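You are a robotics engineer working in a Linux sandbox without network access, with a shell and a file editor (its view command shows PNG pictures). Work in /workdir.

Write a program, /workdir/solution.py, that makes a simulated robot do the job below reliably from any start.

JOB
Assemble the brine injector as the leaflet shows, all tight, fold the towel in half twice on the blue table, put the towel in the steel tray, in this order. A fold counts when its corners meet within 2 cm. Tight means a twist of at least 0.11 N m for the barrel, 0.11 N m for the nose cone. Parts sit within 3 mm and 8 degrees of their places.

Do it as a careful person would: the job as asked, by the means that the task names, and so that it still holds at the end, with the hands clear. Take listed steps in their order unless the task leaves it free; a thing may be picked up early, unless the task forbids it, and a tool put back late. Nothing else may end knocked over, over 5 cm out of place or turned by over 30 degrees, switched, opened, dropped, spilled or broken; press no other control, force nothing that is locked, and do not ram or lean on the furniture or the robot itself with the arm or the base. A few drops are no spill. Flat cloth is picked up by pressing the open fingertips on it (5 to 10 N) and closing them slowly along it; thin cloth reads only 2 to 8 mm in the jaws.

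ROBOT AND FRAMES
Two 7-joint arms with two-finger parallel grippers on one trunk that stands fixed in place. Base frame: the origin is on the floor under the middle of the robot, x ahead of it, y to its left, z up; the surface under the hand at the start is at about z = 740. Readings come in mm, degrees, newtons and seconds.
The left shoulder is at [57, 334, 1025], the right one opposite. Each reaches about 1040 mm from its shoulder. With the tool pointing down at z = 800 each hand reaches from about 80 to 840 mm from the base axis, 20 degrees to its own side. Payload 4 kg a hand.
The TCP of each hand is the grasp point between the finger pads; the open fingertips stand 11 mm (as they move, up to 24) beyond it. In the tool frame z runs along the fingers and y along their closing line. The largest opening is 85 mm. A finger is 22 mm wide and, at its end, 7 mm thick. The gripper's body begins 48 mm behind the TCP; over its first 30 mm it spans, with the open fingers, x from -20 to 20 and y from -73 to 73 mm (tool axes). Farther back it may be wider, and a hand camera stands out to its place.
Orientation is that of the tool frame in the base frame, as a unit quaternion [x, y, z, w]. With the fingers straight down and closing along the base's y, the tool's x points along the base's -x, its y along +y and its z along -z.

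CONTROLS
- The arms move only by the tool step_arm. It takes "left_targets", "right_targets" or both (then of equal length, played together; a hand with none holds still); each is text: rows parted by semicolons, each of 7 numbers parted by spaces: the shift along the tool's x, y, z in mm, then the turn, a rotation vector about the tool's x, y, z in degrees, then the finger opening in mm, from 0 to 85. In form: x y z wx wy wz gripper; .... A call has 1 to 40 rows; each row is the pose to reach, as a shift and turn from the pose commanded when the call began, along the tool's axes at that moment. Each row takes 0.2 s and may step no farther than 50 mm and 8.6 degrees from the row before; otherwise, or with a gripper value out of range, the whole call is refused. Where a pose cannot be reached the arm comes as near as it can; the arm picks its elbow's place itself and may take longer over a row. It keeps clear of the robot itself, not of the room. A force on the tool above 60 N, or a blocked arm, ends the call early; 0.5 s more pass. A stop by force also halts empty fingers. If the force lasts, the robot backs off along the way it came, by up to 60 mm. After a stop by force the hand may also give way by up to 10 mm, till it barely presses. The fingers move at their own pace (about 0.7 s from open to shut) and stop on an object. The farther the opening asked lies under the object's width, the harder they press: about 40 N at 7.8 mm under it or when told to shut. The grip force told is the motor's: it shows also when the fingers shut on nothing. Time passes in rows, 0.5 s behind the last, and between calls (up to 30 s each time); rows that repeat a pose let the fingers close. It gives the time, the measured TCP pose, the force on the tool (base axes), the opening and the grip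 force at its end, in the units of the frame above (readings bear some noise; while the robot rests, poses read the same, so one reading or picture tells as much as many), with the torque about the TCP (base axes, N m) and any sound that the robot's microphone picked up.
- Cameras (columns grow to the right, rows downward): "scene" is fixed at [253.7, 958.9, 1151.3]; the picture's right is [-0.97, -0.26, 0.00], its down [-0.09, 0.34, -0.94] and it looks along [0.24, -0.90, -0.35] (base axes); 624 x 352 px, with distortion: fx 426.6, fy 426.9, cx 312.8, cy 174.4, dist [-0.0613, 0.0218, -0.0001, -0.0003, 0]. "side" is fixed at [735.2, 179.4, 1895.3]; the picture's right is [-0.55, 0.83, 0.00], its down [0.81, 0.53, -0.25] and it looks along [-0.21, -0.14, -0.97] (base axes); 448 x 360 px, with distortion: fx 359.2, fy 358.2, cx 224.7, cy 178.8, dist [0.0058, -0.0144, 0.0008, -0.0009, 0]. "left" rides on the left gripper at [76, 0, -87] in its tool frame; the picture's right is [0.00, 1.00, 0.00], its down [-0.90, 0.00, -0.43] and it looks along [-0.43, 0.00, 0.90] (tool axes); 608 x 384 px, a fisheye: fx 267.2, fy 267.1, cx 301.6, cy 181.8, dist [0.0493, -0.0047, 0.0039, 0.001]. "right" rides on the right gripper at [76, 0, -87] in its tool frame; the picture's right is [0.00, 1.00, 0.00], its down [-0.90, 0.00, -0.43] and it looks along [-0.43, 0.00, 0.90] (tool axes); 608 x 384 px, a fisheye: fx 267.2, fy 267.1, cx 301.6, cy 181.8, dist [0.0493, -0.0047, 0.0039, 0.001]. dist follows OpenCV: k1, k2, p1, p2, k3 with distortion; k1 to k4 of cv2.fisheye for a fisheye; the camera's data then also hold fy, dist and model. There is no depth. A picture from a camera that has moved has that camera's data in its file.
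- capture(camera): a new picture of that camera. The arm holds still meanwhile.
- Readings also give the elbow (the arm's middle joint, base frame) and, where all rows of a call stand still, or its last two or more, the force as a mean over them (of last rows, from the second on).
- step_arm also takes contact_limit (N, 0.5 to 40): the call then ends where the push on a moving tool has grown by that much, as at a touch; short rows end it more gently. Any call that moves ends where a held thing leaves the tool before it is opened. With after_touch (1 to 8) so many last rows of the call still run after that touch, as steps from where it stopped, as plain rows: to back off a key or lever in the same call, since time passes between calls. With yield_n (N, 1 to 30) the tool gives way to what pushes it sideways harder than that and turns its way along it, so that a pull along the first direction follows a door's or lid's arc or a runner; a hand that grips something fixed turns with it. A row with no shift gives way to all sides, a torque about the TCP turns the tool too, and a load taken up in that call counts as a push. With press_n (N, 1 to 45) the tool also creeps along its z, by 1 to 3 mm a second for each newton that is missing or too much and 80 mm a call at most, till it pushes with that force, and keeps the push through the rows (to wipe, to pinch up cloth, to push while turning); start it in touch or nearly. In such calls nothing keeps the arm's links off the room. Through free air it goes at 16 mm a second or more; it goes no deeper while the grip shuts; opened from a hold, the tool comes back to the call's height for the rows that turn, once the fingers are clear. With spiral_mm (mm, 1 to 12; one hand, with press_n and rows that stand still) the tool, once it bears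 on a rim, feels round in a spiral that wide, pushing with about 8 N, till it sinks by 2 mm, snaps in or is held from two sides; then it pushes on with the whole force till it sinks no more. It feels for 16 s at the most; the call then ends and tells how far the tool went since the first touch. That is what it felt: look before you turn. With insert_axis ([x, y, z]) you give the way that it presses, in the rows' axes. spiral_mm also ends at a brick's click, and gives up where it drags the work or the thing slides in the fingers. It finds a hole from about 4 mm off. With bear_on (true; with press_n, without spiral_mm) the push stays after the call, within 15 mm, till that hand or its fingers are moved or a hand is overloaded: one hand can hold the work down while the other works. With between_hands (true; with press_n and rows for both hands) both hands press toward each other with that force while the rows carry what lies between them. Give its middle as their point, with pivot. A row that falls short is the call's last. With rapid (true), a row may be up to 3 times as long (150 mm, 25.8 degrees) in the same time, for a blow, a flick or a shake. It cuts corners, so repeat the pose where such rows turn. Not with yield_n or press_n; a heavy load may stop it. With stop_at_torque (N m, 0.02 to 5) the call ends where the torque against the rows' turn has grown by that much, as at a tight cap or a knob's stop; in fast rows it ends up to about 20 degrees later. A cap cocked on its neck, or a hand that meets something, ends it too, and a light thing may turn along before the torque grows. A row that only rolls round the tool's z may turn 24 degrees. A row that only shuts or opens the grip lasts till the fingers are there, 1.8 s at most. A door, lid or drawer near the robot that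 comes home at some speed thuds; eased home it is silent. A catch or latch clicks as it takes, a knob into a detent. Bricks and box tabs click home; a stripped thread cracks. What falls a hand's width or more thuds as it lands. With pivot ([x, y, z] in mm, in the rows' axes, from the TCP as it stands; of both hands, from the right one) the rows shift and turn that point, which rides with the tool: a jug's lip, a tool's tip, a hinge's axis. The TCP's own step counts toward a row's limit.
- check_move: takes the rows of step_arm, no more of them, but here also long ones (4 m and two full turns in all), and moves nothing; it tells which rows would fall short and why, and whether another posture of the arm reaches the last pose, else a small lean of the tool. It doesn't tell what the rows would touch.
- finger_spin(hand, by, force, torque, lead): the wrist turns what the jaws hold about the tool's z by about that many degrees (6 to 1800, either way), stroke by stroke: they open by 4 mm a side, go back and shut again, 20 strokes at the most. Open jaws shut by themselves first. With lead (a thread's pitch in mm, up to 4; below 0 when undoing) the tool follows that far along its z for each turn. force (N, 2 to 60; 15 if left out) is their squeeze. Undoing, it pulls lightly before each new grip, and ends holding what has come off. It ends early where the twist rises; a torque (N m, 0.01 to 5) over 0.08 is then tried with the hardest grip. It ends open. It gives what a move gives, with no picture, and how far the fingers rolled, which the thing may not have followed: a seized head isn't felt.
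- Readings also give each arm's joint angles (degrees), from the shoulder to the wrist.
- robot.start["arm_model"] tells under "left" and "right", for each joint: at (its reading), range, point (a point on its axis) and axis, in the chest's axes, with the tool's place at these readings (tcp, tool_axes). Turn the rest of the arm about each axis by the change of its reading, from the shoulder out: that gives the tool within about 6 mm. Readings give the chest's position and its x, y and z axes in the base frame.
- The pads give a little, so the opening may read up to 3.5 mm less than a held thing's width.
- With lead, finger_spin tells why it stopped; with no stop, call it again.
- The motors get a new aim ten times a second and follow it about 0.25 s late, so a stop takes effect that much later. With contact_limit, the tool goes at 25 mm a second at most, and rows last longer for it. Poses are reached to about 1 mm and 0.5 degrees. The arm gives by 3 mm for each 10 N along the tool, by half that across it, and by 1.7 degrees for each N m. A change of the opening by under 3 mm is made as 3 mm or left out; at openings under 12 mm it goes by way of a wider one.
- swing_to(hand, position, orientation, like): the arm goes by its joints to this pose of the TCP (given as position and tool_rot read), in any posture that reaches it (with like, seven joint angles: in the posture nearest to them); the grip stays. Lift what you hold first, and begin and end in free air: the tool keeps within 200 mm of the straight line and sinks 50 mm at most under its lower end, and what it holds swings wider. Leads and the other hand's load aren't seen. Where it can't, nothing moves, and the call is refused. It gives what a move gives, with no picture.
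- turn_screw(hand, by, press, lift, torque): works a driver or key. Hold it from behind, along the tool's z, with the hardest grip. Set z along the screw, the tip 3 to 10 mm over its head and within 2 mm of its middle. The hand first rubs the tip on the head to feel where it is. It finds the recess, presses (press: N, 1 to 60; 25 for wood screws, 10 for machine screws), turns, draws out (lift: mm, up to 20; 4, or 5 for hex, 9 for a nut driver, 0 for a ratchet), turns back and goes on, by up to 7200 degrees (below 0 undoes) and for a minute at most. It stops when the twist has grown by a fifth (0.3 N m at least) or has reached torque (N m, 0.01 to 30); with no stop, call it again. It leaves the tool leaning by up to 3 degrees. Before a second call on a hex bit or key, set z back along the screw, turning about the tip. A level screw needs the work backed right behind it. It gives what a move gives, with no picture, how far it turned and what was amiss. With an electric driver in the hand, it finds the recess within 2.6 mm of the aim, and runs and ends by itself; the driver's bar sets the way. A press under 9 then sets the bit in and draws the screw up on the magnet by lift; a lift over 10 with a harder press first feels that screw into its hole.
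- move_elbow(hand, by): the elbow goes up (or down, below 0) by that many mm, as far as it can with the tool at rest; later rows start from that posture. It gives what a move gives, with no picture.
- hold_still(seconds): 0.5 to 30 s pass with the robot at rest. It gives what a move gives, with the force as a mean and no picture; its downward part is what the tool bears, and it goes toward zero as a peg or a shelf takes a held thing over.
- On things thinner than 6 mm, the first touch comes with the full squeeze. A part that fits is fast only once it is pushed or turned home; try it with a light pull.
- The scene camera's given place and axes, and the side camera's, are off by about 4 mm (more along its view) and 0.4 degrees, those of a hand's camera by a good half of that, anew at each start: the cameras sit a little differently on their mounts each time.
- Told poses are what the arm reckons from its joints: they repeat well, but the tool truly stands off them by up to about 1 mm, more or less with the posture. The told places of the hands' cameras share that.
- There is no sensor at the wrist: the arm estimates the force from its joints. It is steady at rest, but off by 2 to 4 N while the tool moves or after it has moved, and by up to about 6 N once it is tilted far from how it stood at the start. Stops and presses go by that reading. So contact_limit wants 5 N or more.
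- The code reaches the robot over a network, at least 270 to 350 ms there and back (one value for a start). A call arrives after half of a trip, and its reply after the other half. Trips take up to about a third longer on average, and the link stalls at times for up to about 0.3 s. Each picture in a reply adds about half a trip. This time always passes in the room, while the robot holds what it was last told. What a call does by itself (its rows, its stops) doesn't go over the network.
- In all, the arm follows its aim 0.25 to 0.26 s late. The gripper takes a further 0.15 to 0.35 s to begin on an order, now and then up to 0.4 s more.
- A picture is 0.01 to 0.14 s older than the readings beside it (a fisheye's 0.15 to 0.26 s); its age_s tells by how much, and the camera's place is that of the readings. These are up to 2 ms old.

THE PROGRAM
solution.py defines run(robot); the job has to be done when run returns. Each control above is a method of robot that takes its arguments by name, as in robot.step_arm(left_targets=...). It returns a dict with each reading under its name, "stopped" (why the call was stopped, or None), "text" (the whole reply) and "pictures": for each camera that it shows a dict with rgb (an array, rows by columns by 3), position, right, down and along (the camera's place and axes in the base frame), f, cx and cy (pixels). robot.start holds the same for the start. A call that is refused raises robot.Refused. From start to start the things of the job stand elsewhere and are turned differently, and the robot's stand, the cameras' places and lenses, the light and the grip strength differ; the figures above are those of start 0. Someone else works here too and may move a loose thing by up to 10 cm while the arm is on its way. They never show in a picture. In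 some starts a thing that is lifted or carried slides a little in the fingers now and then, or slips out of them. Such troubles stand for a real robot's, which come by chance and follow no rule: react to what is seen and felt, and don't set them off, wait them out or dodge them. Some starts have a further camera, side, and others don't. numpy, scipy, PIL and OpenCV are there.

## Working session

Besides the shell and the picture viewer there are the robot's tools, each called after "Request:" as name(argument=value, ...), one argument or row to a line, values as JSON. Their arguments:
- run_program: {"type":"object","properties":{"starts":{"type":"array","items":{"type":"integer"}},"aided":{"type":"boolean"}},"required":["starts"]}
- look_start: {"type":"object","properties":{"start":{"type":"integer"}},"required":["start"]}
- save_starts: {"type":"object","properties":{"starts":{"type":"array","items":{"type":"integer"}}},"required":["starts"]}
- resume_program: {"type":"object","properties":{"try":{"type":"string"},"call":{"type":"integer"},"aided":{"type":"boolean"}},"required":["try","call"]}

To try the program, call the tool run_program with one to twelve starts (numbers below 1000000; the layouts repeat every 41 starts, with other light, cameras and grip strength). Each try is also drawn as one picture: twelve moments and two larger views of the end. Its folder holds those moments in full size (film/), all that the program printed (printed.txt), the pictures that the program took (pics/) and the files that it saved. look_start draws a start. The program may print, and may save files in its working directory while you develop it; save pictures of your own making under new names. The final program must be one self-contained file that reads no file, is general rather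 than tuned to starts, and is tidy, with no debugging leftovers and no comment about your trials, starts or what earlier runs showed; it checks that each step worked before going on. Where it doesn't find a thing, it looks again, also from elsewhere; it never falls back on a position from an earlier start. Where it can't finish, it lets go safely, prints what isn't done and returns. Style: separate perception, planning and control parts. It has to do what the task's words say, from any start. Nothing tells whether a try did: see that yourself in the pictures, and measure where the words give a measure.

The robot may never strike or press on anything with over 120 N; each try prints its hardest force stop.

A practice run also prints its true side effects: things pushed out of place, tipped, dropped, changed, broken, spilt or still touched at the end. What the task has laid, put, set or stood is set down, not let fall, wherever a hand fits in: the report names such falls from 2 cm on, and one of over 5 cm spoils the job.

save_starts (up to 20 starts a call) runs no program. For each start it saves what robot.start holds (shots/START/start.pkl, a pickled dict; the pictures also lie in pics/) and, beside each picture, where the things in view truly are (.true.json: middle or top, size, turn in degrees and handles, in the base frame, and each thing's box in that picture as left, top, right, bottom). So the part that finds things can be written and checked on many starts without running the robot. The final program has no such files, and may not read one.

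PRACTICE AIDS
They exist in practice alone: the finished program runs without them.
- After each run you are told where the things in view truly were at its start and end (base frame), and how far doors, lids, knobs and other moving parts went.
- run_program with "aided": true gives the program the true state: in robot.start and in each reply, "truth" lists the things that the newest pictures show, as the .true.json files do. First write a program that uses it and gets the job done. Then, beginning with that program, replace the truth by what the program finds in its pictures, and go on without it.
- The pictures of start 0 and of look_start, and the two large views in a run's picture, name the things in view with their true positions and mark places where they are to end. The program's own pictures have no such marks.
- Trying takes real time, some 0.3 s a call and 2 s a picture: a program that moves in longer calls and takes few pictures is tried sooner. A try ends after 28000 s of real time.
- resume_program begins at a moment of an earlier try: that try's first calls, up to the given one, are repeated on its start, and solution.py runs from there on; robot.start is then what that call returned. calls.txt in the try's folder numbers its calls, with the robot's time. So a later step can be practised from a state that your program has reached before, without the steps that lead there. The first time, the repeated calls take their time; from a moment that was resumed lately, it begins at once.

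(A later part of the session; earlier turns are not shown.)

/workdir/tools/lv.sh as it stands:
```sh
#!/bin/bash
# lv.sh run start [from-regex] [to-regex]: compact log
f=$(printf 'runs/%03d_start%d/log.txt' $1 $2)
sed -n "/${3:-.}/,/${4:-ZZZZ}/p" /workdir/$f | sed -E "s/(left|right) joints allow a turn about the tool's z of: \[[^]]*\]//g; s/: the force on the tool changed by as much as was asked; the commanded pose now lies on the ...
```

```bash
cd /workdir; cat src/j_scout.py; cat src/g_parts.py
```

```text
# ---------------------------------------------------------------------------
# Control: looking for things
# ---------------------------------------------------------------------------

class Scout:
    """Finds the things with the hands' cameras."""

    SEARCH_ORDER = (CAP, CONE, PISTON, COLLAR, GUARD, NEEDLE, PLUNGER, NOZZLE, BARREL, SPRING)

    def __init__(self, rig):
        self.rig, self.things = rig, rig.things
        self.doubted = []

    def overview(self):
        """Find the large things from high up; returns the views."""
        rig = self.rig
        views = [rig.view(arm, rig.robot.start["pictures"][arm.name]) for arm in rig.arms]
        table, _ = locate_table(views)

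        def over(y):
            places = lattice((-30, -80, -130, -200), (160, 180, 200), (-20, -30))
            return [Pose(table.p + (dx, y, 325), down(yaw, pitch)) for dx, yaw, pitch in places], np.arange(len(places)) / 12

        for left, right in ((330, -170), (130, -370), (450, -20)):
            with rig.avoiding(Body(Shape(Box((0, -600, 0), (340, 500, 265))), table)):
                rig.lead(rig.left, rig.choices(rig.left, *over(left)), 85, over(right))
            views += [rig.look(arm) for arm in rig.arms]
            for i, arm in enumerate(rig.arms if len(views) == 4 else ()):
                arm.mount = camera_mount(views[i::2], arm.width)
                for view in views[i::2]:
                    view.pose = view.pose @ arm.mount
            found = find_furniture(views)
            missing = [name for name, (_, score) in found.items() if score < 0.45]
            if not missing:
                self.things.update({name: body for name, (body, _) in found.items()})
                return views
        raise Failure(f"the {missing[0]} is not to be found")

    def survey(self):
        """Find everything that the job needs."""
        rig, things = self.rig, self.things
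        far = self.overview()
        table, middle = things["table top"].pose, things["stand"].pose @ vec(-10, 0, 35)
        with rig.avoiding(Body(Shape(Box((-340, -130, 0), (300, 615, 135))), table)):
            views = [self.look_down(table @ vec(x, 360, 0), 300) for x in (20, -130, -270)]
            for yaw in (230, 130):
                places = lattice((240, 265, 290), yaw + vec(-15, 0, 15), (-15, 0, 15))
                poses = [viewpoint(middle, distance, down(*angles)) for distance, *angles in places]
                views.append(self.look_from(rig.left, poses, places[:, 0] / 40))
        stand, _ = refine(things["stand"], views[-2:], (5, 5, 1.5, 0, 0, 2), reaches=(5, 3, 2, 1.5))
        things["stand"] = stand.at(stand.pose.shifted((TABLE_Z - stand.pose.p[2]) * Z))
        things["towel"] = find_towel(views + far[2:], things) or self.hunt_towel()
        for part in self.SEARCH_ORDER:
            body, score = search(part, views + far[2:3], things, self.doubt)
            if score > 0.7 * part.least_score:
                things[part.name] = body
        for part in self.SEARCH_ORDER:
            if part.name not in things:
                self.hunt(part, things["board"].middle)
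        self.note_pegs(things[PLUNGER.name].middle - things["board"].middle)

    def note_pegs(self, way):
        """The board's holders; it looks the same from both ends, but the plunger's lies this way."""
        pose = self.things["board"].pose
        self.things["pegs"] = Body(BOARD_PEGS, pose @ Pose(np.zeros(3), turn(Z, 180 * (pose.R[:, 0] @ way < 0))))

    def mind_board(self, view):
        """Look for the board anew if this view shows the bare table where it was."""
        pixels = view.project(self.things["board"].pose @ frame_points((-145, -50), (145, 50), 10, 12)[None])
        bare = sample(view.likeness("blue"), pixels)[(sample(np.float32(view.open_to_view), pixels) > 0.9) & view.shows(pixels)]
        if (bare > 0.7).sum() > max(4, len(bare) / 5):
            with contextlib.suppress(Failure):
                self.find_again("board", find_board)
                self.note_pegs(self.things["pegs"].pose.R[:, 0])
            return False
        return True

    def look_from(self, arm, poses, costs, opening=85):
        rig = self.rig
        rig.lead(arm, rig.choices(arm, poses, costs), opening, rig.aside(rig.other(arm), poses[costs.argmin()].p), stay=True)
        return rig.look(arm)

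    def look_down(self, spot, distance):
        """A view from above of the table round a spot."""
        places = lattice(distance + vec(0, 40, 80), (120, 150, 180, 210, 240), range(-50, 11, 10))
        poses = [viewpoint(vec(*spot[:2], TABLE_Z), far, down(*angles), 14) for far, *angles in places]
        costs = np.abs(places - (distance, 180, -10)) @ (1 / vec(60, 30, 20))
        return self.look_from(self.rig.left if spot[1] > -60 else self.rig.right, poses, costs)

    def close_look(self, arm, part, other_pose):
        """A near and open view of a part, that makes a good pair with one from another pose of the hand."""
        body = self.things[part.name]
        places = lattice((170, 210, 260), range(0, 360, 20), (0, -20, 20, -40, -60))
        poses = [viewpoint(body.middle, distance, down(*angles), 4) for distance, *angles in places]
        points = body.pose @ body.shape.samples(15)
        screens = [other for other in self.rig.planner.obstacles(part.name, "table", "board", "pegs")
                   if other.distance(body.middle[None])[0] < 120]
        costs = [6 * unseen(points[::max(1, len(points) // 12)], pose, screens) + other_pose.gap(pose)[1] / 60
                 + abs(angle_between(pose @ CAMERA.p - body.middle, other_pose @ CAMERA.p - body.middle) - 45) / 12 for pose in poses]
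        facing = np.abs(units(np.array([pose @ CAMERA.p for pose in poses]) - body.middle) @ body.axis)
        costs += places[:, 0] / 40 + 20 * self.doubt(body) * self.rig.chance.random(len(poses))
        return self.look_from(arm, poses, costs + 30 * (part.bore > 0) * shortfall(facing, 0.9), max(arm.opening, 25))

    def doubt(self, body):
        """What it counts against a match that closer looks there have shown no such part."""
        return 0.12 * sum(other.shape is body.shape and norm(other.middle - body.middle) < 20 for other in self.doubted)

    def confirm(self, part, views):
        """Set a part's pose by these views, the newest last; if they don't show it there, look for it. Tells which."""
        known = self.things[part.name]
        body, score = recognise(part, views, known.middle, self.things, 12)
        if body and not part.sheer:
            score = min(score, 1.3 * match([Evidence(views[-1], part, self.things)], body, (1.5,)))
        if body and score > part.least_score * max(1 - 2 * self.doubt(known), 0.5):
            self.things[part.name] = part.at(matched(part, known.pose, body.pose))
            return self.mind_board(views[-1])
        self.doubted.append(self.things.pop(part.name))
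        self.mind_board(views[-1])
        self.hunt(part, known.middle)
        return False

    def reconsider(self, part, arm):
        """Look again at a part that can't be got at where it seems to be; in the end, look for it elsewhere."""
        self.doubted.append(self.things[part.name])
        with contextlib.suppress(Blocked):
            if self.doubt(self.doubted[-1]) < 0.3:
                first = self.close_look(arm, part, arm.pose)
                self.confirm(part, [first, self.close_look(arm, part, arm.pose)])
                return
        del self.things[part.name]
        self.hunt(part, self.things["board"].middle)

    def round_of_views(self, spot, distance):
        """Views of the table, of a spot first and then of all the rest, the nearest first."""
        spots = self.things["table top"].pose @ lattice((-230, -20, 190), (-470, -160, 150, 460), [0])
        for place in [spot, *sorted(spots, key=lambda place: norm(place - spot))]:
            try:
                view = self.look_down(place, distance)
            except Trouble:
                continue
            yield view

    def hunt(self, part, spot):
        """Look for a part that is not where it was."""
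        def doubt(body):
            return self.doubt(body) + np.clip((norm((body.middle - spot)[:2]) - 120) / 1500, 0, 0.15)

        best, views = (None, 0.0), []
        for view in self.round_of_views(spot, 290):
            views = [*views[-1:], view]
            best = max(best, search(part, views, self.things, doubt), key=lambda found: found[1])
            if best[1] > part.least_score + 0.05:
                break
        if best[1] < 0.5 * part.least_score:
            raise Failure(f"the {part.name} is not to be found")
        self.things[part.name] = best[0]

    def hunt_towel(self):
        for view in self.round_of_views(self.things["table top"].pose @ vec(-200, 0, 0), 400):
            towel = find_towel([view], self.things)
            if towel:
                return towel
        raise Failure("the towel is not to be found")

    def find_again(self, name, finder):
        """Look where one of the large loose things is now."""
        for view in self.round_of_views(self.things[name].middle, 380):
            body, score = finder([view.without(self.things["leaflet"], self.things["stand"])])
            if score > 0.55:
                self.things[name] = body
                return
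        raise Failure(f"the {name} is not to be found")


# ---------------------------------------------------------------------------
# Perception: the parts
# ---------------------------------------------------------------------------

def known_edges(view, bodies):
    """How far the edges of these bodies' boxes account for each of the view's edges."""
    drawn = np.zeros(view.edges.shape, np.uint8)
    for body, piece in ((body, piece) for body in bodies for piece in body.shape.pieces if isinstance(piece, Box)):
        for i, j in ((i, i | bit) for i in range(8) for bit in (1, 2, 4) if not i & bit):
            points = body.pose @ np.linspace(piece.vertices[i], piece.vertices[j], 2 + int(body.shape.extent / 30))
            for a, b in itertools.pairwise(view.project(points)):
                if norm(b - a) < 200:
                    cv2.line(drawn[(round(bearing(b - a) / 30) + 3) % 6], np.int32(a + 0.5), np.int32(b + 0.5), 1, 5)
    return (drawn | np.roll(drawn, 1, 0) | np.roll(drawn, -1, 0)) * np.float32(0.85)


class Evidence:
    """What one view says for and against a part at each pixel, given the other things that are known."""

    def __init__(self, view, part, things):
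        self.view, self.part = view, part
        others = {name: body for name, body in things.items() if name not in ("table", "table top", "board", part.name)}
        self.hiding = [*view.hiding, *(body for name, body in others.items() if name != "towel")]
        taken = view.silhouette([body for name, body in others.items() if name in PART_NAMED], 1) | ~view.open_to_view
        stand = view.silhouette([things["stand"]], 1)
        cluttered = view.silhouette([others[name] for name in ("towel", "leaflet", "leaflet's foot", "tray") if name in others], 12)
        self.edges = view.edges * np.float32(view.open_to_view)
        if part.colour in GREYS:
            cluttered |= ~view.silhouette([things["table top"]])
            self.edges = self.edges * (1 - known_edges(view, [things[name] for name in ("stand", "board", "table top")]))
            self.edges *= np.where(taken | cluttered, np.float32(0.25), np.float32(1))
        self.regions = {}
        for colour in {piece.colour or part.colour for piece in part.pieces}:
            region = 2 * (self.shine(stand) if colour == "steel" else view.likeness(colour)) - 1
            doubtful = cluttered if colour in GREYS else (cluttered | stand) & (region < 0)
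            self.regions[colour] = np.where(taken | doubtful, np.float32(-0.1), region)

    def shine(self, stand):
        """Steel is grey or full of glints; against the stand it is the cooler of the two."""
        warmth = self.view.tint[..., 0] - self.view.tint[..., 1]
        cooler = under(warmth, np.median(warmth[stand]) - 0.045, 0.03) if stand.any() else 0
        grey = self.view.likeness("steel") * np.where(stand, np.maximum(cooler, 0.4), 1)
        return np.float32(np.maximum(grey, over(cv2.GaussianBlur(self.edges.max(0), (0, 0), 2.5), 0.65, 0.12)))

    def scores(self, R, middles):
        """How well the part, turned as R, fits with its middle at each of these nearby points."""
        shape, view, centre = self.part.shape, self.view, middles.mean(0)
        pose = Pose(centre - R @ shape.middle, R)
        points, outwards, owners = outline(shape, pose, view.pose.p, spacing=shape.extent / 8)
        rim = view.project(points)
        normals = units(view.project(points + outwards) - rim)
        shifts = (view.project(middles) - view.project(centre))[:, None]
        height, width = view.light.shape

        def cells(pixels):
            moved = np.rint(pixels + shifts).astype(int)
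            return np.clip(moved[..., 1], 0, height - 1), np.clip(moved[..., 0], 0, width - 1)

        directions = np.rint(np.degrees(np.arctan2(normals[:, 1], normals[:, 0])) / 30).astype(int) % 6
        total = self.edges[(directions, *cells(rim))].sum(1)
        for i, piece in enumerate(shape.pieces):
            region, own = self.regions[piece.colour or self.part.colour], owners == i
            core = (rim[own] + view.project(pose @ piece.vertices.mean(0))) / 2
            total += (region[cells(rim[own] - 1.6 * normals[own])] + region[cells(core)]).sum(1) / 2
            total -= np.maximum(region[cells(rim[own] + 2.2 * normals[own])], 0).sum(1)
        return total / (2 * max(len(rim), 1))


def ends_agree(part, body, view, hiding):
    """Above zero where a part with a blind hole shows a dark end and a full end where it should."""
    agreement = 0.0
    for end, side in ((0, -1), (body.shape.height, 1)):
        spots = body.pose @ (end * Z + 0.45 * part.bore * Lathe.CIRCLE[::6])
        facing = side * body.axis @ unit(view.pose.p - spots[0])
        if part.bore and facing > 0.2 and not hidden(spots, view.pose.p, hiding).any():
            own = view.light[view.silhouette([body])]
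            brightness = sample(view.light, view.project(spots[None])).mean() / np.percentile(own, 60) if len(own) else 0.7
            agreement += side * np.clip((brightness - max(0.8 - 0.8 * facing, 0.45)) / 0.15, -1, 1) * min(facing / 0.6, 1) ** 2
    return agreement


def upended(part, pose):
    return pose @ Pose(part.shape.height * Z, turn(Y, 180))


def match(evidence, body, reaches):
    """Fit a part's body to the views within its play; returns how well they then bear it out."""
    support = fit([Sighting(e.view, body, hiding=e.hiding, spacing=max(1.0, body.shape.extent / 22)) for e in evidence], reaches)
    return 0.4 * support + np.mean([0.6 * e.scores(body.pose.R, body.middle[None])[0]
                                    + 0.12 * ends_agree(e.part, body, e.view, e.hiding) for e in evidence])


def lies_of(part):
    """The ways in which a part may be turned where it rests, each with how unusual that is."""
    length = part.shape.extent
    lies = []
    for tilt in (0, 25, 50, 75, 90, 105, 130, 155, 180)[:5 if part.either_way_up else 9]:
        if (part.wings and tilt not in (0, 90, 180)) or (length > 20 and part is not CONE and tilt in (25, 50, 130, 155)):
            continue
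        step = 360 if tilt in (0, 180) and not part.wings else 12 if length > 20 and tilt in (0, 75, 90, 105, 180) else 30
        span = 180 if (part.wings and tilt != 90) or (part.either_way_up and tilt == 90) else 360
        lies += [(turn(Z, yaw) @ turn(Y, tilt), 0.03 * (tilt % 90 > 0) + 0.02 * (tilt > 110)) for yaw in range(0, span, step)]
    return lies


def level_under(point, things):
    """The height of what a thing at this point rests on."""
    tops = [things[name].pose.p[2] + things[name].shape.pieces[0].high[2] for name in ("board", "stand", "tray") if name in things
            and things[name].shape.pieces[0].distance(things[name].pose.inverse() @ vec(*point[:2], TABLE_Z + 2)) < 0]
    return max(tops, default=TABLE_Z)


def resting(part, middle, R, level):
    """The pose of a part turned as R, its middle over a point, its lowest point on a level."""
    lowest = ((part.shape.vertices - part.shape.middle) @ R[2]).min()
    return Pose(vec(*middle[:2], level - lowest) - R @ part.shape.middle, R)


def recognise(part, views, spot, things, reach):
    """The part as it best fits the pictures within reach of a spot, and its score."""
    views = [view for view in views if sample(np.float32(view.open_to_view), view.project(spot[None, None]))[0, 0] > 0.5]
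    views = sorted(views, key=lambda view: norm(view.pose.p - spot))[:3]
    if not views:
        return None, 0.0
    evidence = [Evidence(view, part, things) for view in views]
    props = [body for name, body in things.items() if name not in ("table top", "towel", "pegs", part.name)]
    offsets = lattice(*[spaced(-reach, reach, max(2, reach / 11))] * 2, (0, 11))
    guesses = []
    for R, oddness in lies_of(part):
        middles = resting(part, spot, R, TABLE_Z) @ part.shape.middle + offsets
        scores = np.mean([e.scores(R, middles) for e in evidence], axis=0) - oddness
        guesses.append((scores.max(), Pose(middles[scores.argmax()] - R @ part.shape.middle, R)))
    guesses.sort(key=lambda guess: -guess[0])

    def footing(body):
        """How far a body is from what bears it, and whether it leans with nothing under its upper half."""
        points = body.pose @ part.shape.samples(6)
        heights = np.min([thing.distance(points) for thing in props], axis=0)
        feet = (points[heights < max(heights.min(), 0) + 3] - body.middle) @ unit(body.axis * [1, 1, 0])
        return heights.min(), abs(wrap(angle_between(body.axis, Z), 90)) > 14 and not feet.min() - 1 < 0 < feet.max() + 1

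    def judged(pose, play):
        body = part.at(pose, play)
        score = match(evidence, body, (5, 3, 2, 1.5))
        gap, falling = footing(body)
        toppled = part.shape.height < 35 and not part.either_way_up and body.axis[2] < 0.5
        return score - 0.03 * max(abs(gap) - 2, 0) - 0.04 * toppled - 0.15 * falling, body

    starts, results = [], []
    for rough, pose in guesses:
        if len(starts) < 4 and rough > guesses[0][0] - 0.15 and all(angle_between(pose.R[:, 2], s.R[:, 2]) > 40 for s in starts):
            starts.append(pose)
    if part.name in things and norm((things[part.name].middle - spot)[:2]) < reach:
        starts.append(things[part.name].pose)
    for pose in starts:
        score, body = judged(pose, (5, 5, 4, 12, 12, 12))
        results.append((score - 0.025, body))
        tilt = angle_between(body.axis, Z)
        if abs(wrap(tilt, 90)) < 15:
            upright = round(tilt / 90) != 1
            R = align(body.axis, Z * np.sign(body.axis[2]) if upright else body.axis * [1, 1, 0]) @ body.pose.R
            results.append(judged(resting(part, body.middle, R, level_under(body.middle, things)), (5, 5, 0.3, 0, 0, 12)))
    score, body = max(results, key=lambda result: result[0])
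    sight, gap = unit(unit(body.middle - views[0].pose.p) - Z), footing(body)[0]
    return part.at(body.pose.shifted(sight * gap * (0 < gap < 5))), score


def likely_spots(part, views, things, count=6):
    """Places on the table where the pictures show a patch of the part's colour."""
    def shown(view):
        leaflet = view.silhouette([things["leaflet"], things["leaflet's foot"]], 12)
        return np.maximum(Evidence(view, part, things).regions[part.colour], 0) * ~leaflet

    top = TopView(views, shown, TABLE_Z + 14, step=3.0)
    inside = np.abs(things["table top"].pose.inverse() @ top.points) < TABLE_TOP.vertices.max(0) + (-9, -9, 99)
    patches, girth = np.nan_to_num(top.values) * inside.all(-1), np.ptp(part.pieces[0].vertices, axis=0).min()
    strength = ndimage.gaussian_filter(patches, girth / 8) - 0.8 * ndimage.gaussian_filter(patches, part.shape.extent / 2)
    spots = []
    while len(spots) < count and strength.max() > 0.07:
        peak = top.points[np.unravel_index(strength.argmax(), strength.shape)]
        near = np.linalg.norm(top.points - peak, axis=-1) < 1.4 * part.shape.extent + 8
        spots.append(np.average(top.points[near], axis=0, weights=np.maximum(strength[near], 1e-4) ** 2))
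        strength[near] = 0
    return spots


def search(part, views, things, doubt):
    """The best match for the part anywhere on the table, and its score less the doubt of its place."""
    spots = [things["board"].pose @ vec(*side * vec(*part.holder), 20) for side in (1, -1) if part.holder]
    spots += likely_spots(part, views, things)
    if part.colour == "steel":
        spots += [things["stand"].pose @ vec(x, y, 20) for x in (-45, 5) for y in (-30, 30)]
    best = None, 0.0
    for spot in spots:
        body, score = recognise(part, views, spot, things, 14 + 0.4 * part.shape.extent)
        remoteness = max(min(norm(view.pose.p - spot) for view in views) - 380, 0) / 800
        if body:
            best = max(best, (body, score - remoteness - doubt(body)), key=lambda found: found[1])
        if best[1] > 0.62:
            break
    return best


class StandViews:
    """Pictures of the stand from the working hand and the helping hand, their cameras set right by what is known there."""

    def __init__(self, views, things, part, pose):
        self.part, stand, bearer = part, things["stand"], things[part.bearer]
        self.target = stand if bearer is stand else bearer.at(bearer.pose, (0.6, 0.6, 0.8, 0.15, 0.15, 0))
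        cover = Body(Shape(*(Box(piece.vertices.min(0) - 1.5, piece.vertices.max(0) + 1.5) for piece in part.pieces)), pose)
        self.cameras = list(zip(views[::-1], (loose_mount(1.5, 0.2), loose_mount(0.7, 0.1))))
        self.others = [body for name, body in things.items() if name not in ("table", "table top", "board", part.name)]
        self.known = [Sighting(view, body, mount, [*view.hiding, cover, *(b for b in self.others if b is not own)], spacing, weight)
                      for view, mount in self.cameras
                      for body, own, spacing, weight in ((self.target, bearer, 1.0, 1.0), (stand, stand, 3.0, 0.15))]
        fit(self.known, (7, 5, 3, 2))

    def mouth(self):
        """Where the part's lower end first meets what takes it."""
        part = self.part
        return self.target.pose @ (vec(part.place, 0, part.entry) if part.bearer == "stand" else self.target.shape.height * Z)

    def sightings(self, body, steady=False):
        return [Sighting(view, body, Body(None, mount.pose, frame=mount.frame) if steady else mount, [*view.hiding, *self.others], 0.8)
                for view, mount in self.cameras]

    def best_fit(self, guesses, reaches):
        """Of these (body, doubt) the one that fits best, moved on to its outline, and its support less its doubt."""
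        return max(((body, fit(self.sightings(body, True), reaches) - doubt) for body, doubt in guesses), key=lambda found: found[1])

    def held(self, pose, tool):
        """The held part near the pose that it should have. It may have slid or swung between the pads."""
        part, pads = self.part, tool @ Pose(12 * Z)
        if part.sheer:
            return part.at(pose)
        body, support = self.best_fit([(part.at(pose, (2, 0.5, 2, 0.3, 0.45, 0.45), pads), 0)], (3.5, 2.5, 2, 1.5))
        if support < 0.62:
            slides = [pads @ Pose(vec(x, 0, z), turn(Y, swing)) @ pads.inverse() for x, z, swing in itertools.chain(
                lattice((-5, 0, 5), (-5, 0, 5, 10), [0]), lattice([0], (0, 6), (-30, -20, -10, 10, 20, 30)))]
            slid = self.best_fit([(part.at(slide @ pose, (3, 0.5, 3, 0.3, 2, 0.6), pads), 0.1) for slide in slides], (6, 4, 2.5, 1.5))
            body, support = max((body, support), slid, key=lambda found: found[1])
        if support < 0.27:
            return part.at(pose)
        fit(self.known + self.sightings(body), (2, 1.5))
        wrong_way = sum(ends_agree(part, body, view, view.hiding) for view, _ in self.cameras) < -0.6
        return part.at(upended(part, body.pose)) if wrong_way else body

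    def seated(self, pose):
        """The part on the stand at or above this pose, and its support."""
        guesses = [(self.part.at(pose.shifted(rise * Z), (0.7, 0.7, 3, 0.2, 0.2, 1)), rise / 150) for rise in (0, 5, 10)]
        return self.best_fit(guesses, (4, 2.5, 2, 1.5))
```

```bash
cd /workdir; tools/lv.sh 21 189 | grep -v '^ bottom' | sed -n 343,415p | cut -c1-240; echo; tools/lv.sh 21 186 | grep -v '^ bottom' | sed -n 25,175p | cut -c1-220
```

```text
===== needle seat t=794
STEP cpu 0.6 left needle seat (0, 0) hold [ 0. 0. 30.1] costs [0.4 0. 1.6] open 27.0 27.0 pick z [-0. 0. -1.] place z [-0. -0. -1.]
 #276 t=799.2 l [556.9 379.7 851.8] F[ 0.8 1.3 -0.4] w60.5 rows 11 q45 
 #277 v057_left_needle-look.pkl
 #279 t=803.8 l [548.4 386.9 861.7] F[-1. 0.2 1.4] w27.5 rows 14 q58 
 #280 v058_left_needle-look.pkl
SEEN needle [549. 386.8 781. ] [ 0. -0. 1.] scores 0.66 0.52 truth [550.0, 387.0, 781.0] t0 y-90 z[750.0, 812.0]
 #281 t=808.9 l [548.7 386.6 788. ] F[-1.1 0. 1. ] w27.5 cl8 rows 15 q10 
 #282 t=810.9 l [549. 387. 779.6] F[-1.9 -0.2 -0.4] w27.5 cl6.0 rows 6 q0 
 #283 t=812.5 l [549.1 387. 779.7] F[-2. -0.3 -0.2] w14.1 rows 1 q0 
 #284 t=814.3 l [548.5 387.1 820. ] F[-0.4 -0.2 -1.2] w14.1 rows 5 q5 
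TAKEN width 14.1
 #286 t=817.5 l [578.4 270.3 982.1] F[-0.9 0.8 -0.8] w4.0 r [615.9 128.7 905.8] F[ 5.4 -7.5 1.1] w85.1 rows 9 q62 
 #287 t=819.0 l [578.8 271.1 980.5] F[-1.1 0.3 -2.3] w4.0 cl8 rows 6 q0 stopped in row 3 (left hand) TOUCH 
 #288 t=820.4 l [578.4 270.7 989.4] F[-0.2 0.5 -0.2] w4.0 rows 2 q1 
 #289 v059_left_needle-align.pkl
 #290 v060_right_needle-align.pkl
HELD needle [578.4 270.7 990.3] [-0. 0. 1.] change [0. 0. 0.] [ 0. -0. 0.] off [ 0.4 -0.2 -44.1] known [0.82, 0.54, 0.83, 0.87] cpu 1.6 truth [579.0, 271.0, 949.0] t0 y-112 z[917.0, 980.0]
MOUTH [579. 270.3 915.2]
 #291 t=826.0 l [579.1 270.4 980.4] F[-1.5 0.5 1.5] w4.0 cl6.25 rows 26 q1 stopped in row 10 (left hand) TOUCH 
CAUGHT
 #292 t=843.5 l [578.3 268.9 978.6] F[-1.8 -0.2 7. ] w4.0 {'press_n': 8, 'spiral_mm': 3.5, 'insert_axis': [-0.0038062207608041275, -0.0023481361918991305, 0.9999899994199665]} rows 2 q0 the left tool went since the first touch: [-1.6, -1.2,
FELT None
 #293 t=845.5 l [578.1 269.4 957.1] F[-0.8 -0.9 12. ] w4.0 rows 6 q3 heard: snap 
INSERT False [578.3 269.4 187. ]
 #295 t=847.2 l [577.5 270.1 973. ] F[ 0.4 -1.6 -2.9] w4.0 r [616. 128.7 906.7] F[ 4.9 -8.3 0.8] w85.1 rows 2 q4 
 #297 t=848.7 r [616. 128.7 906.6] F[ 4.9 -8.2 0.8] w85.1 rows 2 q0 
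 #299 t=850.3 l [578.2 270. 982.6] F[ 0.4 0.4 -1.5] w4.0 rows 2 q1 
 #300 t=852.3 l [578.3 270.1 957.4] F[-0.3 -1. 0.2] w4.0 cl8 rows 6 q4 
 #301 v061_left_needle-align.pkl
 #302 v062_right_needle-align.pkl
HELD needle [578.3 270.1 958.3] [-0. -0. 1.] change [0. 0. 0.] [ 0. 0. -0.] off [ 0.6 0. -11.8] known [0.73, 0.58, 0.95, 0.88] cpu 1.5 truth [580.0, 270.0, 938.0] t0 y-116 z[907.0, 969.0]
MOUTH [579. 270.2 915.5]
 #303 t=856.6 l [579.4 270. 957.5] F[-1.9 -0.5 -1.3] w4.0 cl6.25 rows 4 q0 stopped in row 4 (left hand) TOUCH 
CAUGHT
 #304 t=874.1 l [577.6 268.4 956.2] F[-0.9 0.1 6.5] w4.0 {'press_n': 8, 'spiral_mm': 3.5, 'insert_axis': [-0.004157134479397466, 0.0016532465478971145, 0.9999899924543105]} rows 2 q0 the left tool went since the first touch: [-1.6, -1.3, -0
FELT None
 #305 t=875.3 l [577.6 268.8 956.2] F[-1.5 0. 9.2] w4.0 rows 2 q0 
INSERT False [577.8 268.8 186.1]
 #307 t=877.0 l [577.1 269.8 977. ] F[-0.8 -1.8 -3.5] w4.0 r [616.2 128.8 906.6] F[ 4.4 -8.3 0.7] w85.1 rows 2 q4 
 #309 t=878.5 r [616.2 128.8 906.5] F[ 4.4 -8. 0.6] w85.1 rows 2 q0 
 #311 t=880.1 l [578.6 270.3 982.3] F[-1. -0.2 -1. ] w4.0 rows 2 q0 
 #312 t=882.1 l [578.6 270.3 956.6] F[-0.5 0.4 0.7] w4.0 cl8 rows 6 q4 
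 #313 v063_left_needle-align.pkl
 #314 v064_right_needle-align.pkl
HELD needle [578.6 270.3 957.5] [ 0. -0. 1.] change [0. 0. 0.] [-0. 0. 0.] off [ 0.6 -0.1 -11.1] known [0.73, 0.57, 0.97, 0.87] cpu 1.5 truth [580.0, 271.0, 938.0] t0 y-116 z[907.0, 969.0]
MOUTH [579.2 270.3 915.4]
 #315 t=886.5 l [579.1 270.2 956.4] F[-1.5 -0.6 -0.5] w4.0 cl6.25 rows 4 q0 stopped in row 4 (left hand) TOUCH 
CAUGHT
 #316 t=903.9 l [581. 268.7 955.6] F[0.6 0.6 5.5] w4.0 {'press_n': 8, 'spiral_mm': 3.5, 'insert_axis': [-0.00017407206583525578, 0.0019928250295622387, 0.9999979991716571]} rows 2 q0 the left tool went since the first touch: [0.9, -1.5, -0.
FELT None
 #317 t=905.1 l [581.4 268.8 955.6] F[-0.4 0.4 6.9] w4.0 rows 2 q0 
INSERT False [581.5 268.9 185.5]
 #319 t=907.2 l [577.3 269.6 976.5] F[-1.7 0.1 -1.9] w4.0 r [579. 124.4 906.2] F[ 4.6 -7.9 0.9] w85.1 rows 3 q32 
 #321 t=908.7 r [578.2 123.9 907. ] F[ 4.2 -7.9 0.8] w85.1 rows 2 q0 
 #323 t=910.3 l [578.4 269.5 981.9] F[-0.8 -1.2 -3.4] w4.0 rows 2 q1 
 #324 t=912.3 l [578.5 270.5 956.1] F[ 0.6 0. -0.3] w4.0 cl8 rows 6 q4 
 #325 v065_left_needle-align.pkl
 #326 v066_right_needle-align.pkl
HELD needle [578.5 270.5 957. ] [ 0. -0. 1.] change [0. 0. 0.] [-0. -0. 0.] off [ 0.5 -0.1 -10.3] known [0.73, 0.63, 0.96, 0.88] cpu 1.6 truth [580.0, 271.0, 938.0] t0 y-115 z[907.0, 969.0]
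MOUTH [578.9 270.4 915.7]
 #327 t=917.2 l [579.5 270.3 955.7] F[-1.3 -1.3 -0.7] w4.0 cl6.25 rows 4 q0 stopped in row 4 (left hand) TOUCH 
CAUGHT
 #328 t=934.8 l [577.2 268.5 954.7] F[-1.4 -0.4 5.2] w4.0 {'press_n': 8, 'spiral_mm': 3.5, 'insert_axis': [0.003814223692412677, 0.002337362682443865, 0.9999899941665993]} rows 2 q1 the left tool went since the first touch: [-1.8, -1.4, -0.
FELT None
 #329 t=936.0 l [577.4 269. 954.6] F[-0.7 -0.9 4.6] w4.0 rows 2 q0 
INSERT False [577.5 269. 184.5]
 #330 t=937.8 l [576.4 269.1 975.1] F[ 0.1 0.3 -3.7] w4.0 cl10 rows 5 q3 
 #332 t=944.0 l [487. 177.3 975.7] F[-1.4 -0.4 0.9] w0.0 rows 29 q100 stopped in row 17 (left hand): the held thing left the tool; the commanded pose is now the measured one 
PRINT At the needle: the needle does not go on
HUNT needle [487. 177.3 975.7] truth [581.0, 208.0, 947.0] t20 y-113 z[915.0, 979.0]
 #334 t=948.4 l [436. 177.1 931. ] F[-1.3 0. -1.8] w85.1 rows 16 q115 
 #335 v067_left_needle-hunt.pkl

SEARCH needle [651.7 287.6 781. ] 0.66 cpu 1.8 truth [650.0, 287.0, 781.0] t0 y-90 z[750.0, 812.0]
SEARCH plunger [716.8 320.2 809.5] 0.40 cpu 8.7 truth [715.0, 320.0, 809.0] t0 y-90 z[750.0, 869.0]
SEARCH wide nozzle [781.5 288.5 747.4] 0.76 cpu 2.2 truth [779.0, 288.0, 747.0] t90 y-153 z[740.0, 755.0]
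SEARCH barrel [430.4 212.9 756.5] 0.54 cpu 15.2 truth [429.0, 212.0, 756.0] t90 y-19 z[740.0, 773.0]
SEARCH return spring [396.2 282.3 754. ] 0.48 cpu 11.1 truth [395.0, 281.0, 754.0] t0 y-19 z[740.0, 768.0]
SURVEY t=41 stand [666.4 170.3 781.2] [-0. 0. 1.] -
SURVEY t=41 winged cap [792.4 471.8 746.6] [0. 0. 1.] truth [789.0, 470.0, 747.0] t0 y-94 z[740.0, 755.0]
SURVEY t=41 nose cone [596.7 152.1 762.1] [-0.4 0. 0.9] truth [596.0, 152.0, 763.0] t24 y-87 z[739.0, 787.0]
SURVEY t=41 piston [461.7 348.2 759.5] [-0. -0. 1.] truth [460.0, 347.0, 759.0] t0 y88 z[750.0, 769.0]
SURVEY t=41 dose collar [466.3 425.1 747. ] [0. 0. 1.] truth [464.0, 424.0, 747.0] t0 y-110 z[740.0, 754.0]
SURVEY t=41 needle guard [546.7 413.9 747. ] [-0.6 0.8 0. ] truth [545.0, 412.0, 747.0] t90 y-53 z[740.0, 754.0]
SURVEY t=41 needle [651.7 287.6 781. ] [-0. -0. 1.] truth [650.0, 287.0, 781.0] t0 y-90 z[750.0, 812.0]
SURVEY t=41 plunger [716.8 320.2 809.5] [0. 0. 1.] truth [715.0, 320.0, 809.0] t0 y-90 z[750.0, 869.0]
SURVEY t=41 wide nozzle [781.5 288.5 747.4] [-0.9 -0.5 -0. ] truth [779.0, 288.0, 747.0] t90 y-153 z[740.0, 755.0]
SURVEY t=41 barrel [430.4 212.9 756.5] [-0.9 0.3 0. ] truth [429.0, 212.0, 756.0] t90 y-19 z[740.0, 773.0]
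SURVEY t=41 return spring [396.2 282.3 754. ] [-0. 0. 1.] truth [395.0, 281.0, 754.0] t0 y-19 z[740.0, 768.0]
===== plunger seat t=41
STEP cpu 3.3 left plunger seat (180, 0) hold [ 0. 0. 113.4] costs [0. 0. 0.] open 21.0 21.0 pick z [-0. -0. -1.] place z [ 0. -0. -1.]
 #24 t=75.3 l [664.5 301.1 855.8] F[3.7 1.5 1. ] w85.0 rows 12 q96 
 #25 v008_left_plunger-look.pkl
 #26 swing_to t=77.8 l [649.3 295.2 925.9] F[ 3.1 0.5 -0.6] w85.0 q14 dq 4
 #27 swing_to t=82.6 l [716.4 320.6 919. ] F[-0.6 0.5 -1.5] w85.0 q74 dq 2
 #28 t=84.5 l [716.6 320.5 918.7] F[-0.6 0.5 -0.8] w20.7 rows 1 q0 
 #29 v009_left_plunger-look.pkl
SEEN plunger [715.9 320.3 805.7] [-0. -0. 1.] scores 0.51 0.65 truth [715.0, 320.0, 809.0] t0 y-90 z[750.0, 869.0]
STEP cpu 0.9 left plunger seat (90, 0) hold [ 0. 0. 115.6] costs [0. 0. 0.] open 21.0 21.0 pick z [ 0. 0. -1.] place z [ 0. -0. -1.]
 #31 t=90.9 l [716. 319.3 915.2] F[-0.4 -0.5 -1.1] w20.7 rows 14 q85 
 #32 v010_left_plunger-look.pkl
SEEN plunger [715.8 320.1 807. ] [ 0. -0. 1.] scores 0.48 0.52 truth [715.0, 320.0, 809.0] t0 y-90 z[750.0, 869.0]
 #33 t=94.7 l [716.1 319.4 870.8] F[-0.4 -0.8 2.7] w20.7 cl8 rows 9 q6 
 #34 t=96.8 l [716.3 319.6 862.3] F[0.6 0.4 1.7] w20.7 cl6.0 rows 6 q1 
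 #35 t=98.5 l [716.3 319.6 862.5] F[0.6 0.3 1.8] w8.2 rows 1 q0 
 #36 t=100.4 l [716.4 320. 903.1] F[-0.8 -0.7 -2.4] w8.2 rows 5 q5 
TAKEN width 8.2
 #37 check left hand would fall short: row 25, 26 (row 25: joint 6, 7 at its end (1 is at the shoulder); short by 3.0 mm and 83.0 degrees; another posture of the arm reaches the last pose)
 #38 check left hand would fall short: row 25, 26 (row 25: joint 6, 7 at its end (1 is at the shoulder); short by 3.0 mm and 83.0 degrees; another posture of the arm reaches the last pose)
 #39 swing_to t=103.4 l [716.2 320.5 978.4] F[ 0. 0.6 -0.8] w8.2 q12 dq 2
 #40 swing_to t=112.8 l [681.6 170.3 973.7] F[-1.7 0.8 -1. ] w8.2 q164 dq 2
 #42 t=117.2 r [539.9 133. 846.1] F[-5. -0.5 4.6] w85.0 rows 15 q131 
 #43 t=119.3 l [681.8 170.3 947.8] F[-1.6 0.2 1.7] w8.2 cl8 rows 6 q4 
 #44 v011_left_plunger-align.pkl
 #45 v012_right_plunger-align.pkl
HELD plunger [681.8 169.7 888.7] [ 0. -0. 1.] change [ 0.3 -0. 3. ] [-0. -0.7 0.1] off [-0.4 0.2 -6.2] known [0.7, 0.68, 0.96, 0.95] cpu 2.8 truth [682.0, 170.0, 885.0] t0 y83 z[825.0, 944.0]
MOUTH [681.4 170.3 823. ]
 #46 t=125.0 l [681.3 170.7 944.6] F[-2. -0.2 2.2] w8.2 cl6.25 rows 3 q0 
 #47 t=127.4 l [680.8 170.3 944.4] F[-0.8 0.1 0.1] w8.2 cl6.0 rows 8 q0 stopped in row 8 (left hand) TOUCH 
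CAUGHT
 #48 t=128.8 l [681.4 170.9 947. ] F[-1.6 0.6 -1.2] w8.2 rows 2 q0 
 #49 t=130.8 l [681.2 170.6 945. ] F[-1. 0.3 0.5] w8.2 cl6.0 rows 8 q0 stopped in row 6 (left hand) TOUCH 
 #50 t=132.2 l [682.1 172.3 947. ] F[-1.9 -1.5 -0.2] w8.2 rows 2 q0 
 #51 t=134.4 l [681.9 171.9 944.6] F[-1.5 -0.5 1.3] w8.2 cl6.0 rows 8 q0 stopped in row 6 (left hand) TOUCH 
 #52 t=135.7 l [680.9 169.4 946.7] F[-1.3 0.1 -1.2] w8.2 rows 2 q0 
 #53 t=137.8 l [680.7 169.5 944.7] F[-0.9 0.4 0.8] w8.2 cl6.0 rows 8 q0 stopped in row 6 (left hand) TOUCH 
 #54 t=139.4 l [682. 173.8 946.2] F[-1.1 -1.7 -0.9] w8.2 rows 3 q0 
 #55 t=141.6 l [682. 173. 944.6] F[-0.8 -1.1 1.7] w8.2 cl6.0 rows 8 q0 stopped in row 7 (left hand) TOUCH 
 #56 t=143.1 l [680.9 169.1 947.1] F[ 0. -1.1 -0.9] w8.2 rows 3 q1 
 #57 t=145.3 l [680.9 169. 944.7] F[ 0.1 -1.9 -0.3] w8.2 cl6.0 rows 8 q0 stopped in row 7 (left hand) TOUCH 
 #58 t=146.8 l [681.3 174. 947.2] F[-0.8 -3.7 -1.8] w8.2 rows 3 q0 
 #59 t=149.1 l [681. 174. 944.8] F[-0.7 -2.9 0.6] w8.2 cl6.0 rows 9 q0 stopped in row 7 (left hand) TOUCH 
FELT None
 #60 t=150.6 l [681.1 174. 950.6] F[ 0.2 -0.8 -1.4] w8.2 rows 3 q0 
INSERT False [681.1 172.8 92. ]
 #62 t=152.5 l [681.2 170.1 973.5] F[ 1.3 0.1 -1.1] w8.2 r [539.3 132. 846. ] F[-4.2 -0.8 4.9] w85.0 rows 2 q4 
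 #63 t=154.4 l [681.2 170.9 950.5] F[-0.9 0. 0.3] w8.2 cl8 rows 5 q3 
 #64 v013_left_plunger-align.pkl
 #65 v014_right_plunger-align.pkl
HELD plunger [680.5 170.8 890.1] [ 0. -0. 1.] change [-0.6 0.6 1.3] [-0.3 -1. -0.1] off [ 1.4 -1.9 -7.7] known [0.69, 0.68, 0.97, 0.97] cpu 2.8 truth [681.0, 171.0, 887.0] t1 y83 z[827.0, 947.0]
MOUTH [681.4 170.3 823. ]
 #66 t=159.9 l [681.8 171.8 948.7] F[-1.2 0.4 -0.3] w8.2 cl6.25 rows 2 q2 
 #67 t=161.4 l [681.5 171.4 945. ] F[0.5 1.1 0.4] w8.2 cl6.25 rows 3 q0 
 #68 t=163.8 l [681.2 171.6 944.9] F[ 0. 1. -0.8] w8.2 cl6.0 rows 8 q0 stopped in row 7 (left hand) TOUCH 
CAUGHT
 #69 t=165.0 l [681.7 171.3 947. ] F[-0.9 1. -1.4] w8.2 rows 2 q1 
 #70 t=167.3 l [681.9 170.8 944.9] F[-1. 0.6 0.3] w8.2 cl6.0 rows 8 q0 stopped in row 7 (left hand) TOUCH 
 #71 t=168.7 l [682. 172.6 947.7] F[ 0.2 0.6 -1.8] w8.2 rows 2 q0 
 #72 t=170.9 l [681.8 172.4 944.9] F[0.5 0.7 0.5] w8.2 cl6.0 rows 9 q0 stopped in row 7 (left hand) TOUCH 
 #73 t=172.3 l [681.8 169.9 947.6] F[ 1.5 1.8 -1.2] w8.2 rows 2 q0 
 #74 t=174.6 l [682. 170. 944.9] F[ 0.9 1.7 -0.3] w8.2 cl6.0 rows 8 q0 stopped in row 7 (left hand) TOUCH 
 #75 t=176.1 l [681.5 174. 946.9] F[ 1.7 0.5 -0.2] w8.2 rows 3 q1 
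 #76 t=178.5 l [681.3 173.6 944.5] F[1.8 2. 0.9] w8.2 cl6.0 rows 8 q1 stopped in row 7 (left hand) TOUCH 
 #77 t=180.0 l [681.5 169.4 947.7] F[ 0. 1.2 -0.7] w8.2 rows 3 q0 
 #78 t=182.3 l [681.9 169. 944.7] F[-0.2 1.2 1.6] w8.2 cl6.0 rows 9 q0 stopped in row 7 (left hand) TOUCH 
 #79 t=183.8 l [681.1 174.5 947. ] F[ 0.8 -0.2 -0.8] w8.2 rows 3 q0 
 #80 t=186.2 l [682.3 174.4 944.8] F[0.6 0.4 0.4] w8.2 cl6.0 rows 8 q0 stopped in row 7 (left hand) TOUCH 
FELT None
 #81 t=187.6 l [681.6 175.3 951.2] F[ 0.8 0.2 -2.4] w8.2 rows 3 q0 
INSERT False [681.1 173.9 91.3]
 #83 t=189.6 l [680.7 169.9 973.3] F[ 0.9 -0.2 -1.6] w8.2 r [539.7 132.7 846. ] F[-4.8 0.5 5.7] w85.0 rows 2 q4 
 #84 t=191.5 l [681.5 171.8 951.8] F[ 0.5 -0.7 0.6] w8.2 cl8 rows 5 q4 
 #85 v015_left_plunger-align.pkl
 #86 v016_right_plunger-align.pkl
HELD plunger [682.2 171. 890.2] [-0. -0. 1.] change [-0.6 -0.9 1.3] [ 0.1 -1.2 0.4] off [-1. -1.9 -7.7] known [0.69, 0.68, 0.92, 0.92] cpu 3.3 truth [682.0, 171.0, 889.0] t1 y83 z[829.0, 948.0]
MOUTH None
 #87 check left hand would fall short: row 23, 24 (row 23: joint 6, 7 at its end (1 is at the shoulder); short by 3.0 mm and 58.0 degrees; another posture of the arm reaches the last pose)
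 #89 t=198.7 r [539.7 132.7 845.9] F[-4. -0.2 6.1] w85.0 rows 2 q2 
 #90 check left hand would fall short: row 23, 24 (row 23: joint 6, 7 at its end (1 is at the shoulder); short by 3.0 mm and 58.0 degrees; another posture of the arm reaches the last pose)
 #91 swing_to t=209.3 l [681.8 168.1 978.6] F[0.5 0.2 0.7] w8.2 q180 dq 4
 #92 t=211.4 l [682.1 167.9 953.2] F[-0.9 0.8 2.1] w8.2 cl8 rows 6 q4 
 #93 v017_left_plunger-align.pkl
 #94 v018_right_plunger-align.pkl
HELD plunger [681.9 169.1 890.9] [ 0. -0. 1.] change [-1. 0.2 0.7] [0.2 0.9 0. ] off [-0.4 0.2 -8.4] known [0.7, 0.69, 0.96, 0.96] cpu 2.9 truth [682.0, 169.0, 890.0] t1 y-97 z[830.0, 950.0]
MOUTH [681.4 170.3 823. ]
 #95 t=217.3 l [681.7 170.4 950.8] F[-1.8 -0.6 1.1] w8.2 cl6.25 rows 3 q1 
 #96 t=218.8 l [681.9 170.3 946.5] F[-1.8 -0.9 1.3] w8.2 cl6.25 rows 3 q0 
 #97 t=221.4 l [681.1 169.4 944.9] F[-1.5 -0.3 2.1] w8.2 cl6.0 rows 8 q0 stopped in row 8 (left hand) TOUCH 
CAUGHT
 #98 t=222.7 l [681.8 170.1 947.1] F[-1.3 -0.8 0.2] w8.2 rows 2 q0 
 #99 t=225.0 l [681.4 169.5 944.8] F[-1.7 -0.8 1.7] w8.2 cl6.0 rows 8 q0 stopped in row 7 (left hand) TOUCH 
 #100 t=226.4 l [681.7 171.1 947.4] F[-1.5 -1.2 -0.3] w8.2 rows 2 q0 
 #101 t=228.7 l [681.5 170.9 944.8] F[-1.7 -0.2 0.4] w8.2 cl6.0 rows 8 q0 stopped in row 7 (left hand) TOUCH 
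 #102 t=230.0 l [681.5 168.3 947.5] F[-2. 1.3 -1.4] w8.2 rows 2 q0 
 #103 t=232.2 l [681.3 167.8 944.5] F[-2. 1.3 0.2] w8.2 cl6.0 rows 8 q0 stopped in row 7 (left hand) TOUCH 
 #104 t=233.7 l [681.2 172.6 947.3] F[-0.8 -0.3 -1.2] w8.2 rows 3 q0 
 #105 t=236.1 l [681.6 172.6 944.7] F[-1.1 0.2 0.5] w8.2 cl6.0 rows 8 q0 stopped in row 7 (left hand) TOUCH 
 #106 t=237.6 l [681.4 167.5 947.1] F[-0.9 1.1 -0.9] w8.2 rows 3 q0 
 #107 t=239.8 l [681.9 167.6 944.5] F[-1.8 0.4 0.8] w8.2 cl6.0 rows 8 q0 stopped in row 7 (left hand) TOUCH 
 #108 t=241.4 l [680.6 172.3 947.2] F[-1.8 0.4 0.1] w8.2 rows 3 q1 
 #109 t=243.6 l [681.4 172.4 944.7] F[-1.9 1. 2. ] w8.2 cl6.0 rows 8 q0 stopped in row 6 (left hand) TOUCH 
FELT None
 #110 t=245.1 l [681.3 172.6 953.5] F[-0.5 0.7 -1.5] w8.2 rows 3 q1 
INSERT False [681.5 172.2 91.7]
 #111 t=247.0 l [681.1 172.1 978.7] F[-0.4 0. -2. ] w8.2 cl10 rows 5 q4 
 #113 t=264.6 l [496.1 75.4 902.4] F[-0.7 -1.8 -2.6] w8.2 r [ 621.3 -129.5 949.8] F[ 0.8 -0.8 4.6] w85.0 rows 40 q261 
 #114 t=266.9 l [496.2 75.7 868.6] F[-0.1 0.2 -0.5] w8.2 cl8 rows 7 q4 
 #115 t=269.3 l [496.2 75.2 863. ] F[-0.8 -0.5 0.6] w8.2 cl6.0 rows 8 q0 stopped in row 8 (left hand) TOUCH 
 #116 t=271.5 l [496.1 75.3 863. ] F[-0.8 -0.6 -0.1] w20.7 rows 4 q0 
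 #117 t=273.8 l [495.8 77.3 916. ] F[ 1.2 0.8 -2. ] w20.7 rows 7 q6 
PRINT At the plunger: the plunger does not go on
STEP cpu 1.0 left plunger seat (180, 0) hold [ 0. 0. 115.6] costs [0. 0. 0.] open 21.0 21.0 pick z [ 0. 0. -1.] place z [ 0. -0. -1.]
 #119 t=280.4 l [443.2 56.9 845.2] F[2.5 0.4 1.2] w25.0 rows 20 q167 
 #120 v019_left_plunger-insert.pkl
 #122 t=285.1 l [495.9 75.8 908.5] F[-0.3 1. -0.1] w20.7 rows 12 q89 
 #123 v020_left_plunger-insert.pkl
SEEN plunger [496.8 73.8 798. ] [-0. -0. 1.] scores 0.40 0.41 truth [496.0, 74.0, 799.0] t0 y83 z[740.0, 859.0]
STEP cpu 1.0 left plunger seat (270, 0) hold [ 0. 0. 113.4] costs [0. 0. 0.] open 21.0 21.0 pick z [ 0. 0. -1.] place z [ 0. -0. -1.]
 #125 t=291.9 l [496.8 73.2 907.6] F[-0.9 0.4 -0.2] w20.7 rows 16 q83 
 #126 v021_left_plunger-insert.pkl
SEEN plunger [496.7 73.5 798.6] [-0. -0. 1.] scores 0.47 0.57 truth [496.0, 74.0, 799.0] t0 y83 z[740.0, 859.0]
 #127 t=296.1 l [496.7 73.3 860. ] F[0.5 1.3 2.6] w20.7 cl8 rows 10 q5 
 #128 t=298.3 l [496.7 73.5 852.4] F[-0.2 0. 1. ] w20.7 cl6.0 rows 6 q1 
 #129 t=300.0 l [496.5 73.4 852.2] F[0.2 0.1 1. ] w8.2 rows 1 q0 
 #130 t=301.9 l [495.8 73.6 892.5] F[-0.5 0.9 -1.7] w8.2 rows 5 q4 
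TAKEN width 8.2
 #131 check left hand would fall short: row 23, 24, 25, 26, 27, 28, 29, 30, 31, 32, 33, 34 (row 23: joint 6, 7 at its end (1 is at the shoulder); short by 3.0 mm and 48.0 degrees; another posture of the arm reaches the l
 #132 check left hand would fall short: row 23, 24, 25, 26 (row 23: joint 6, 7 at its end (1 is at the shoulder); short by 3.0 mm and 48.0 degrees; another posture of the arm reaches the last pose)
 #133 swing_to t=312.6 l [ 643.7 137.5 1021. ] F[ 0.8 1.3 -1.2] w8.2 q148 dq 3
 #134 swing_to t=314.0 l [681.7 170.6 971. ] F[ 0.6 -1.1 -0.5] w8.2 q5 dq 3
 #136 t=323.9 r [539.8 132.7 845.7] F[-5.3 -1. 4.3] w85.0 rows 34 q144 
 #137 t=326.0 l [681.7 170.2 945. ] F[-0.4 0.8 2.3] w8.2 cl8 rows 6 q4 
 #138 v022_left_plunger-align.pkl
 #139 v023_right_plunger-align.pkl
```

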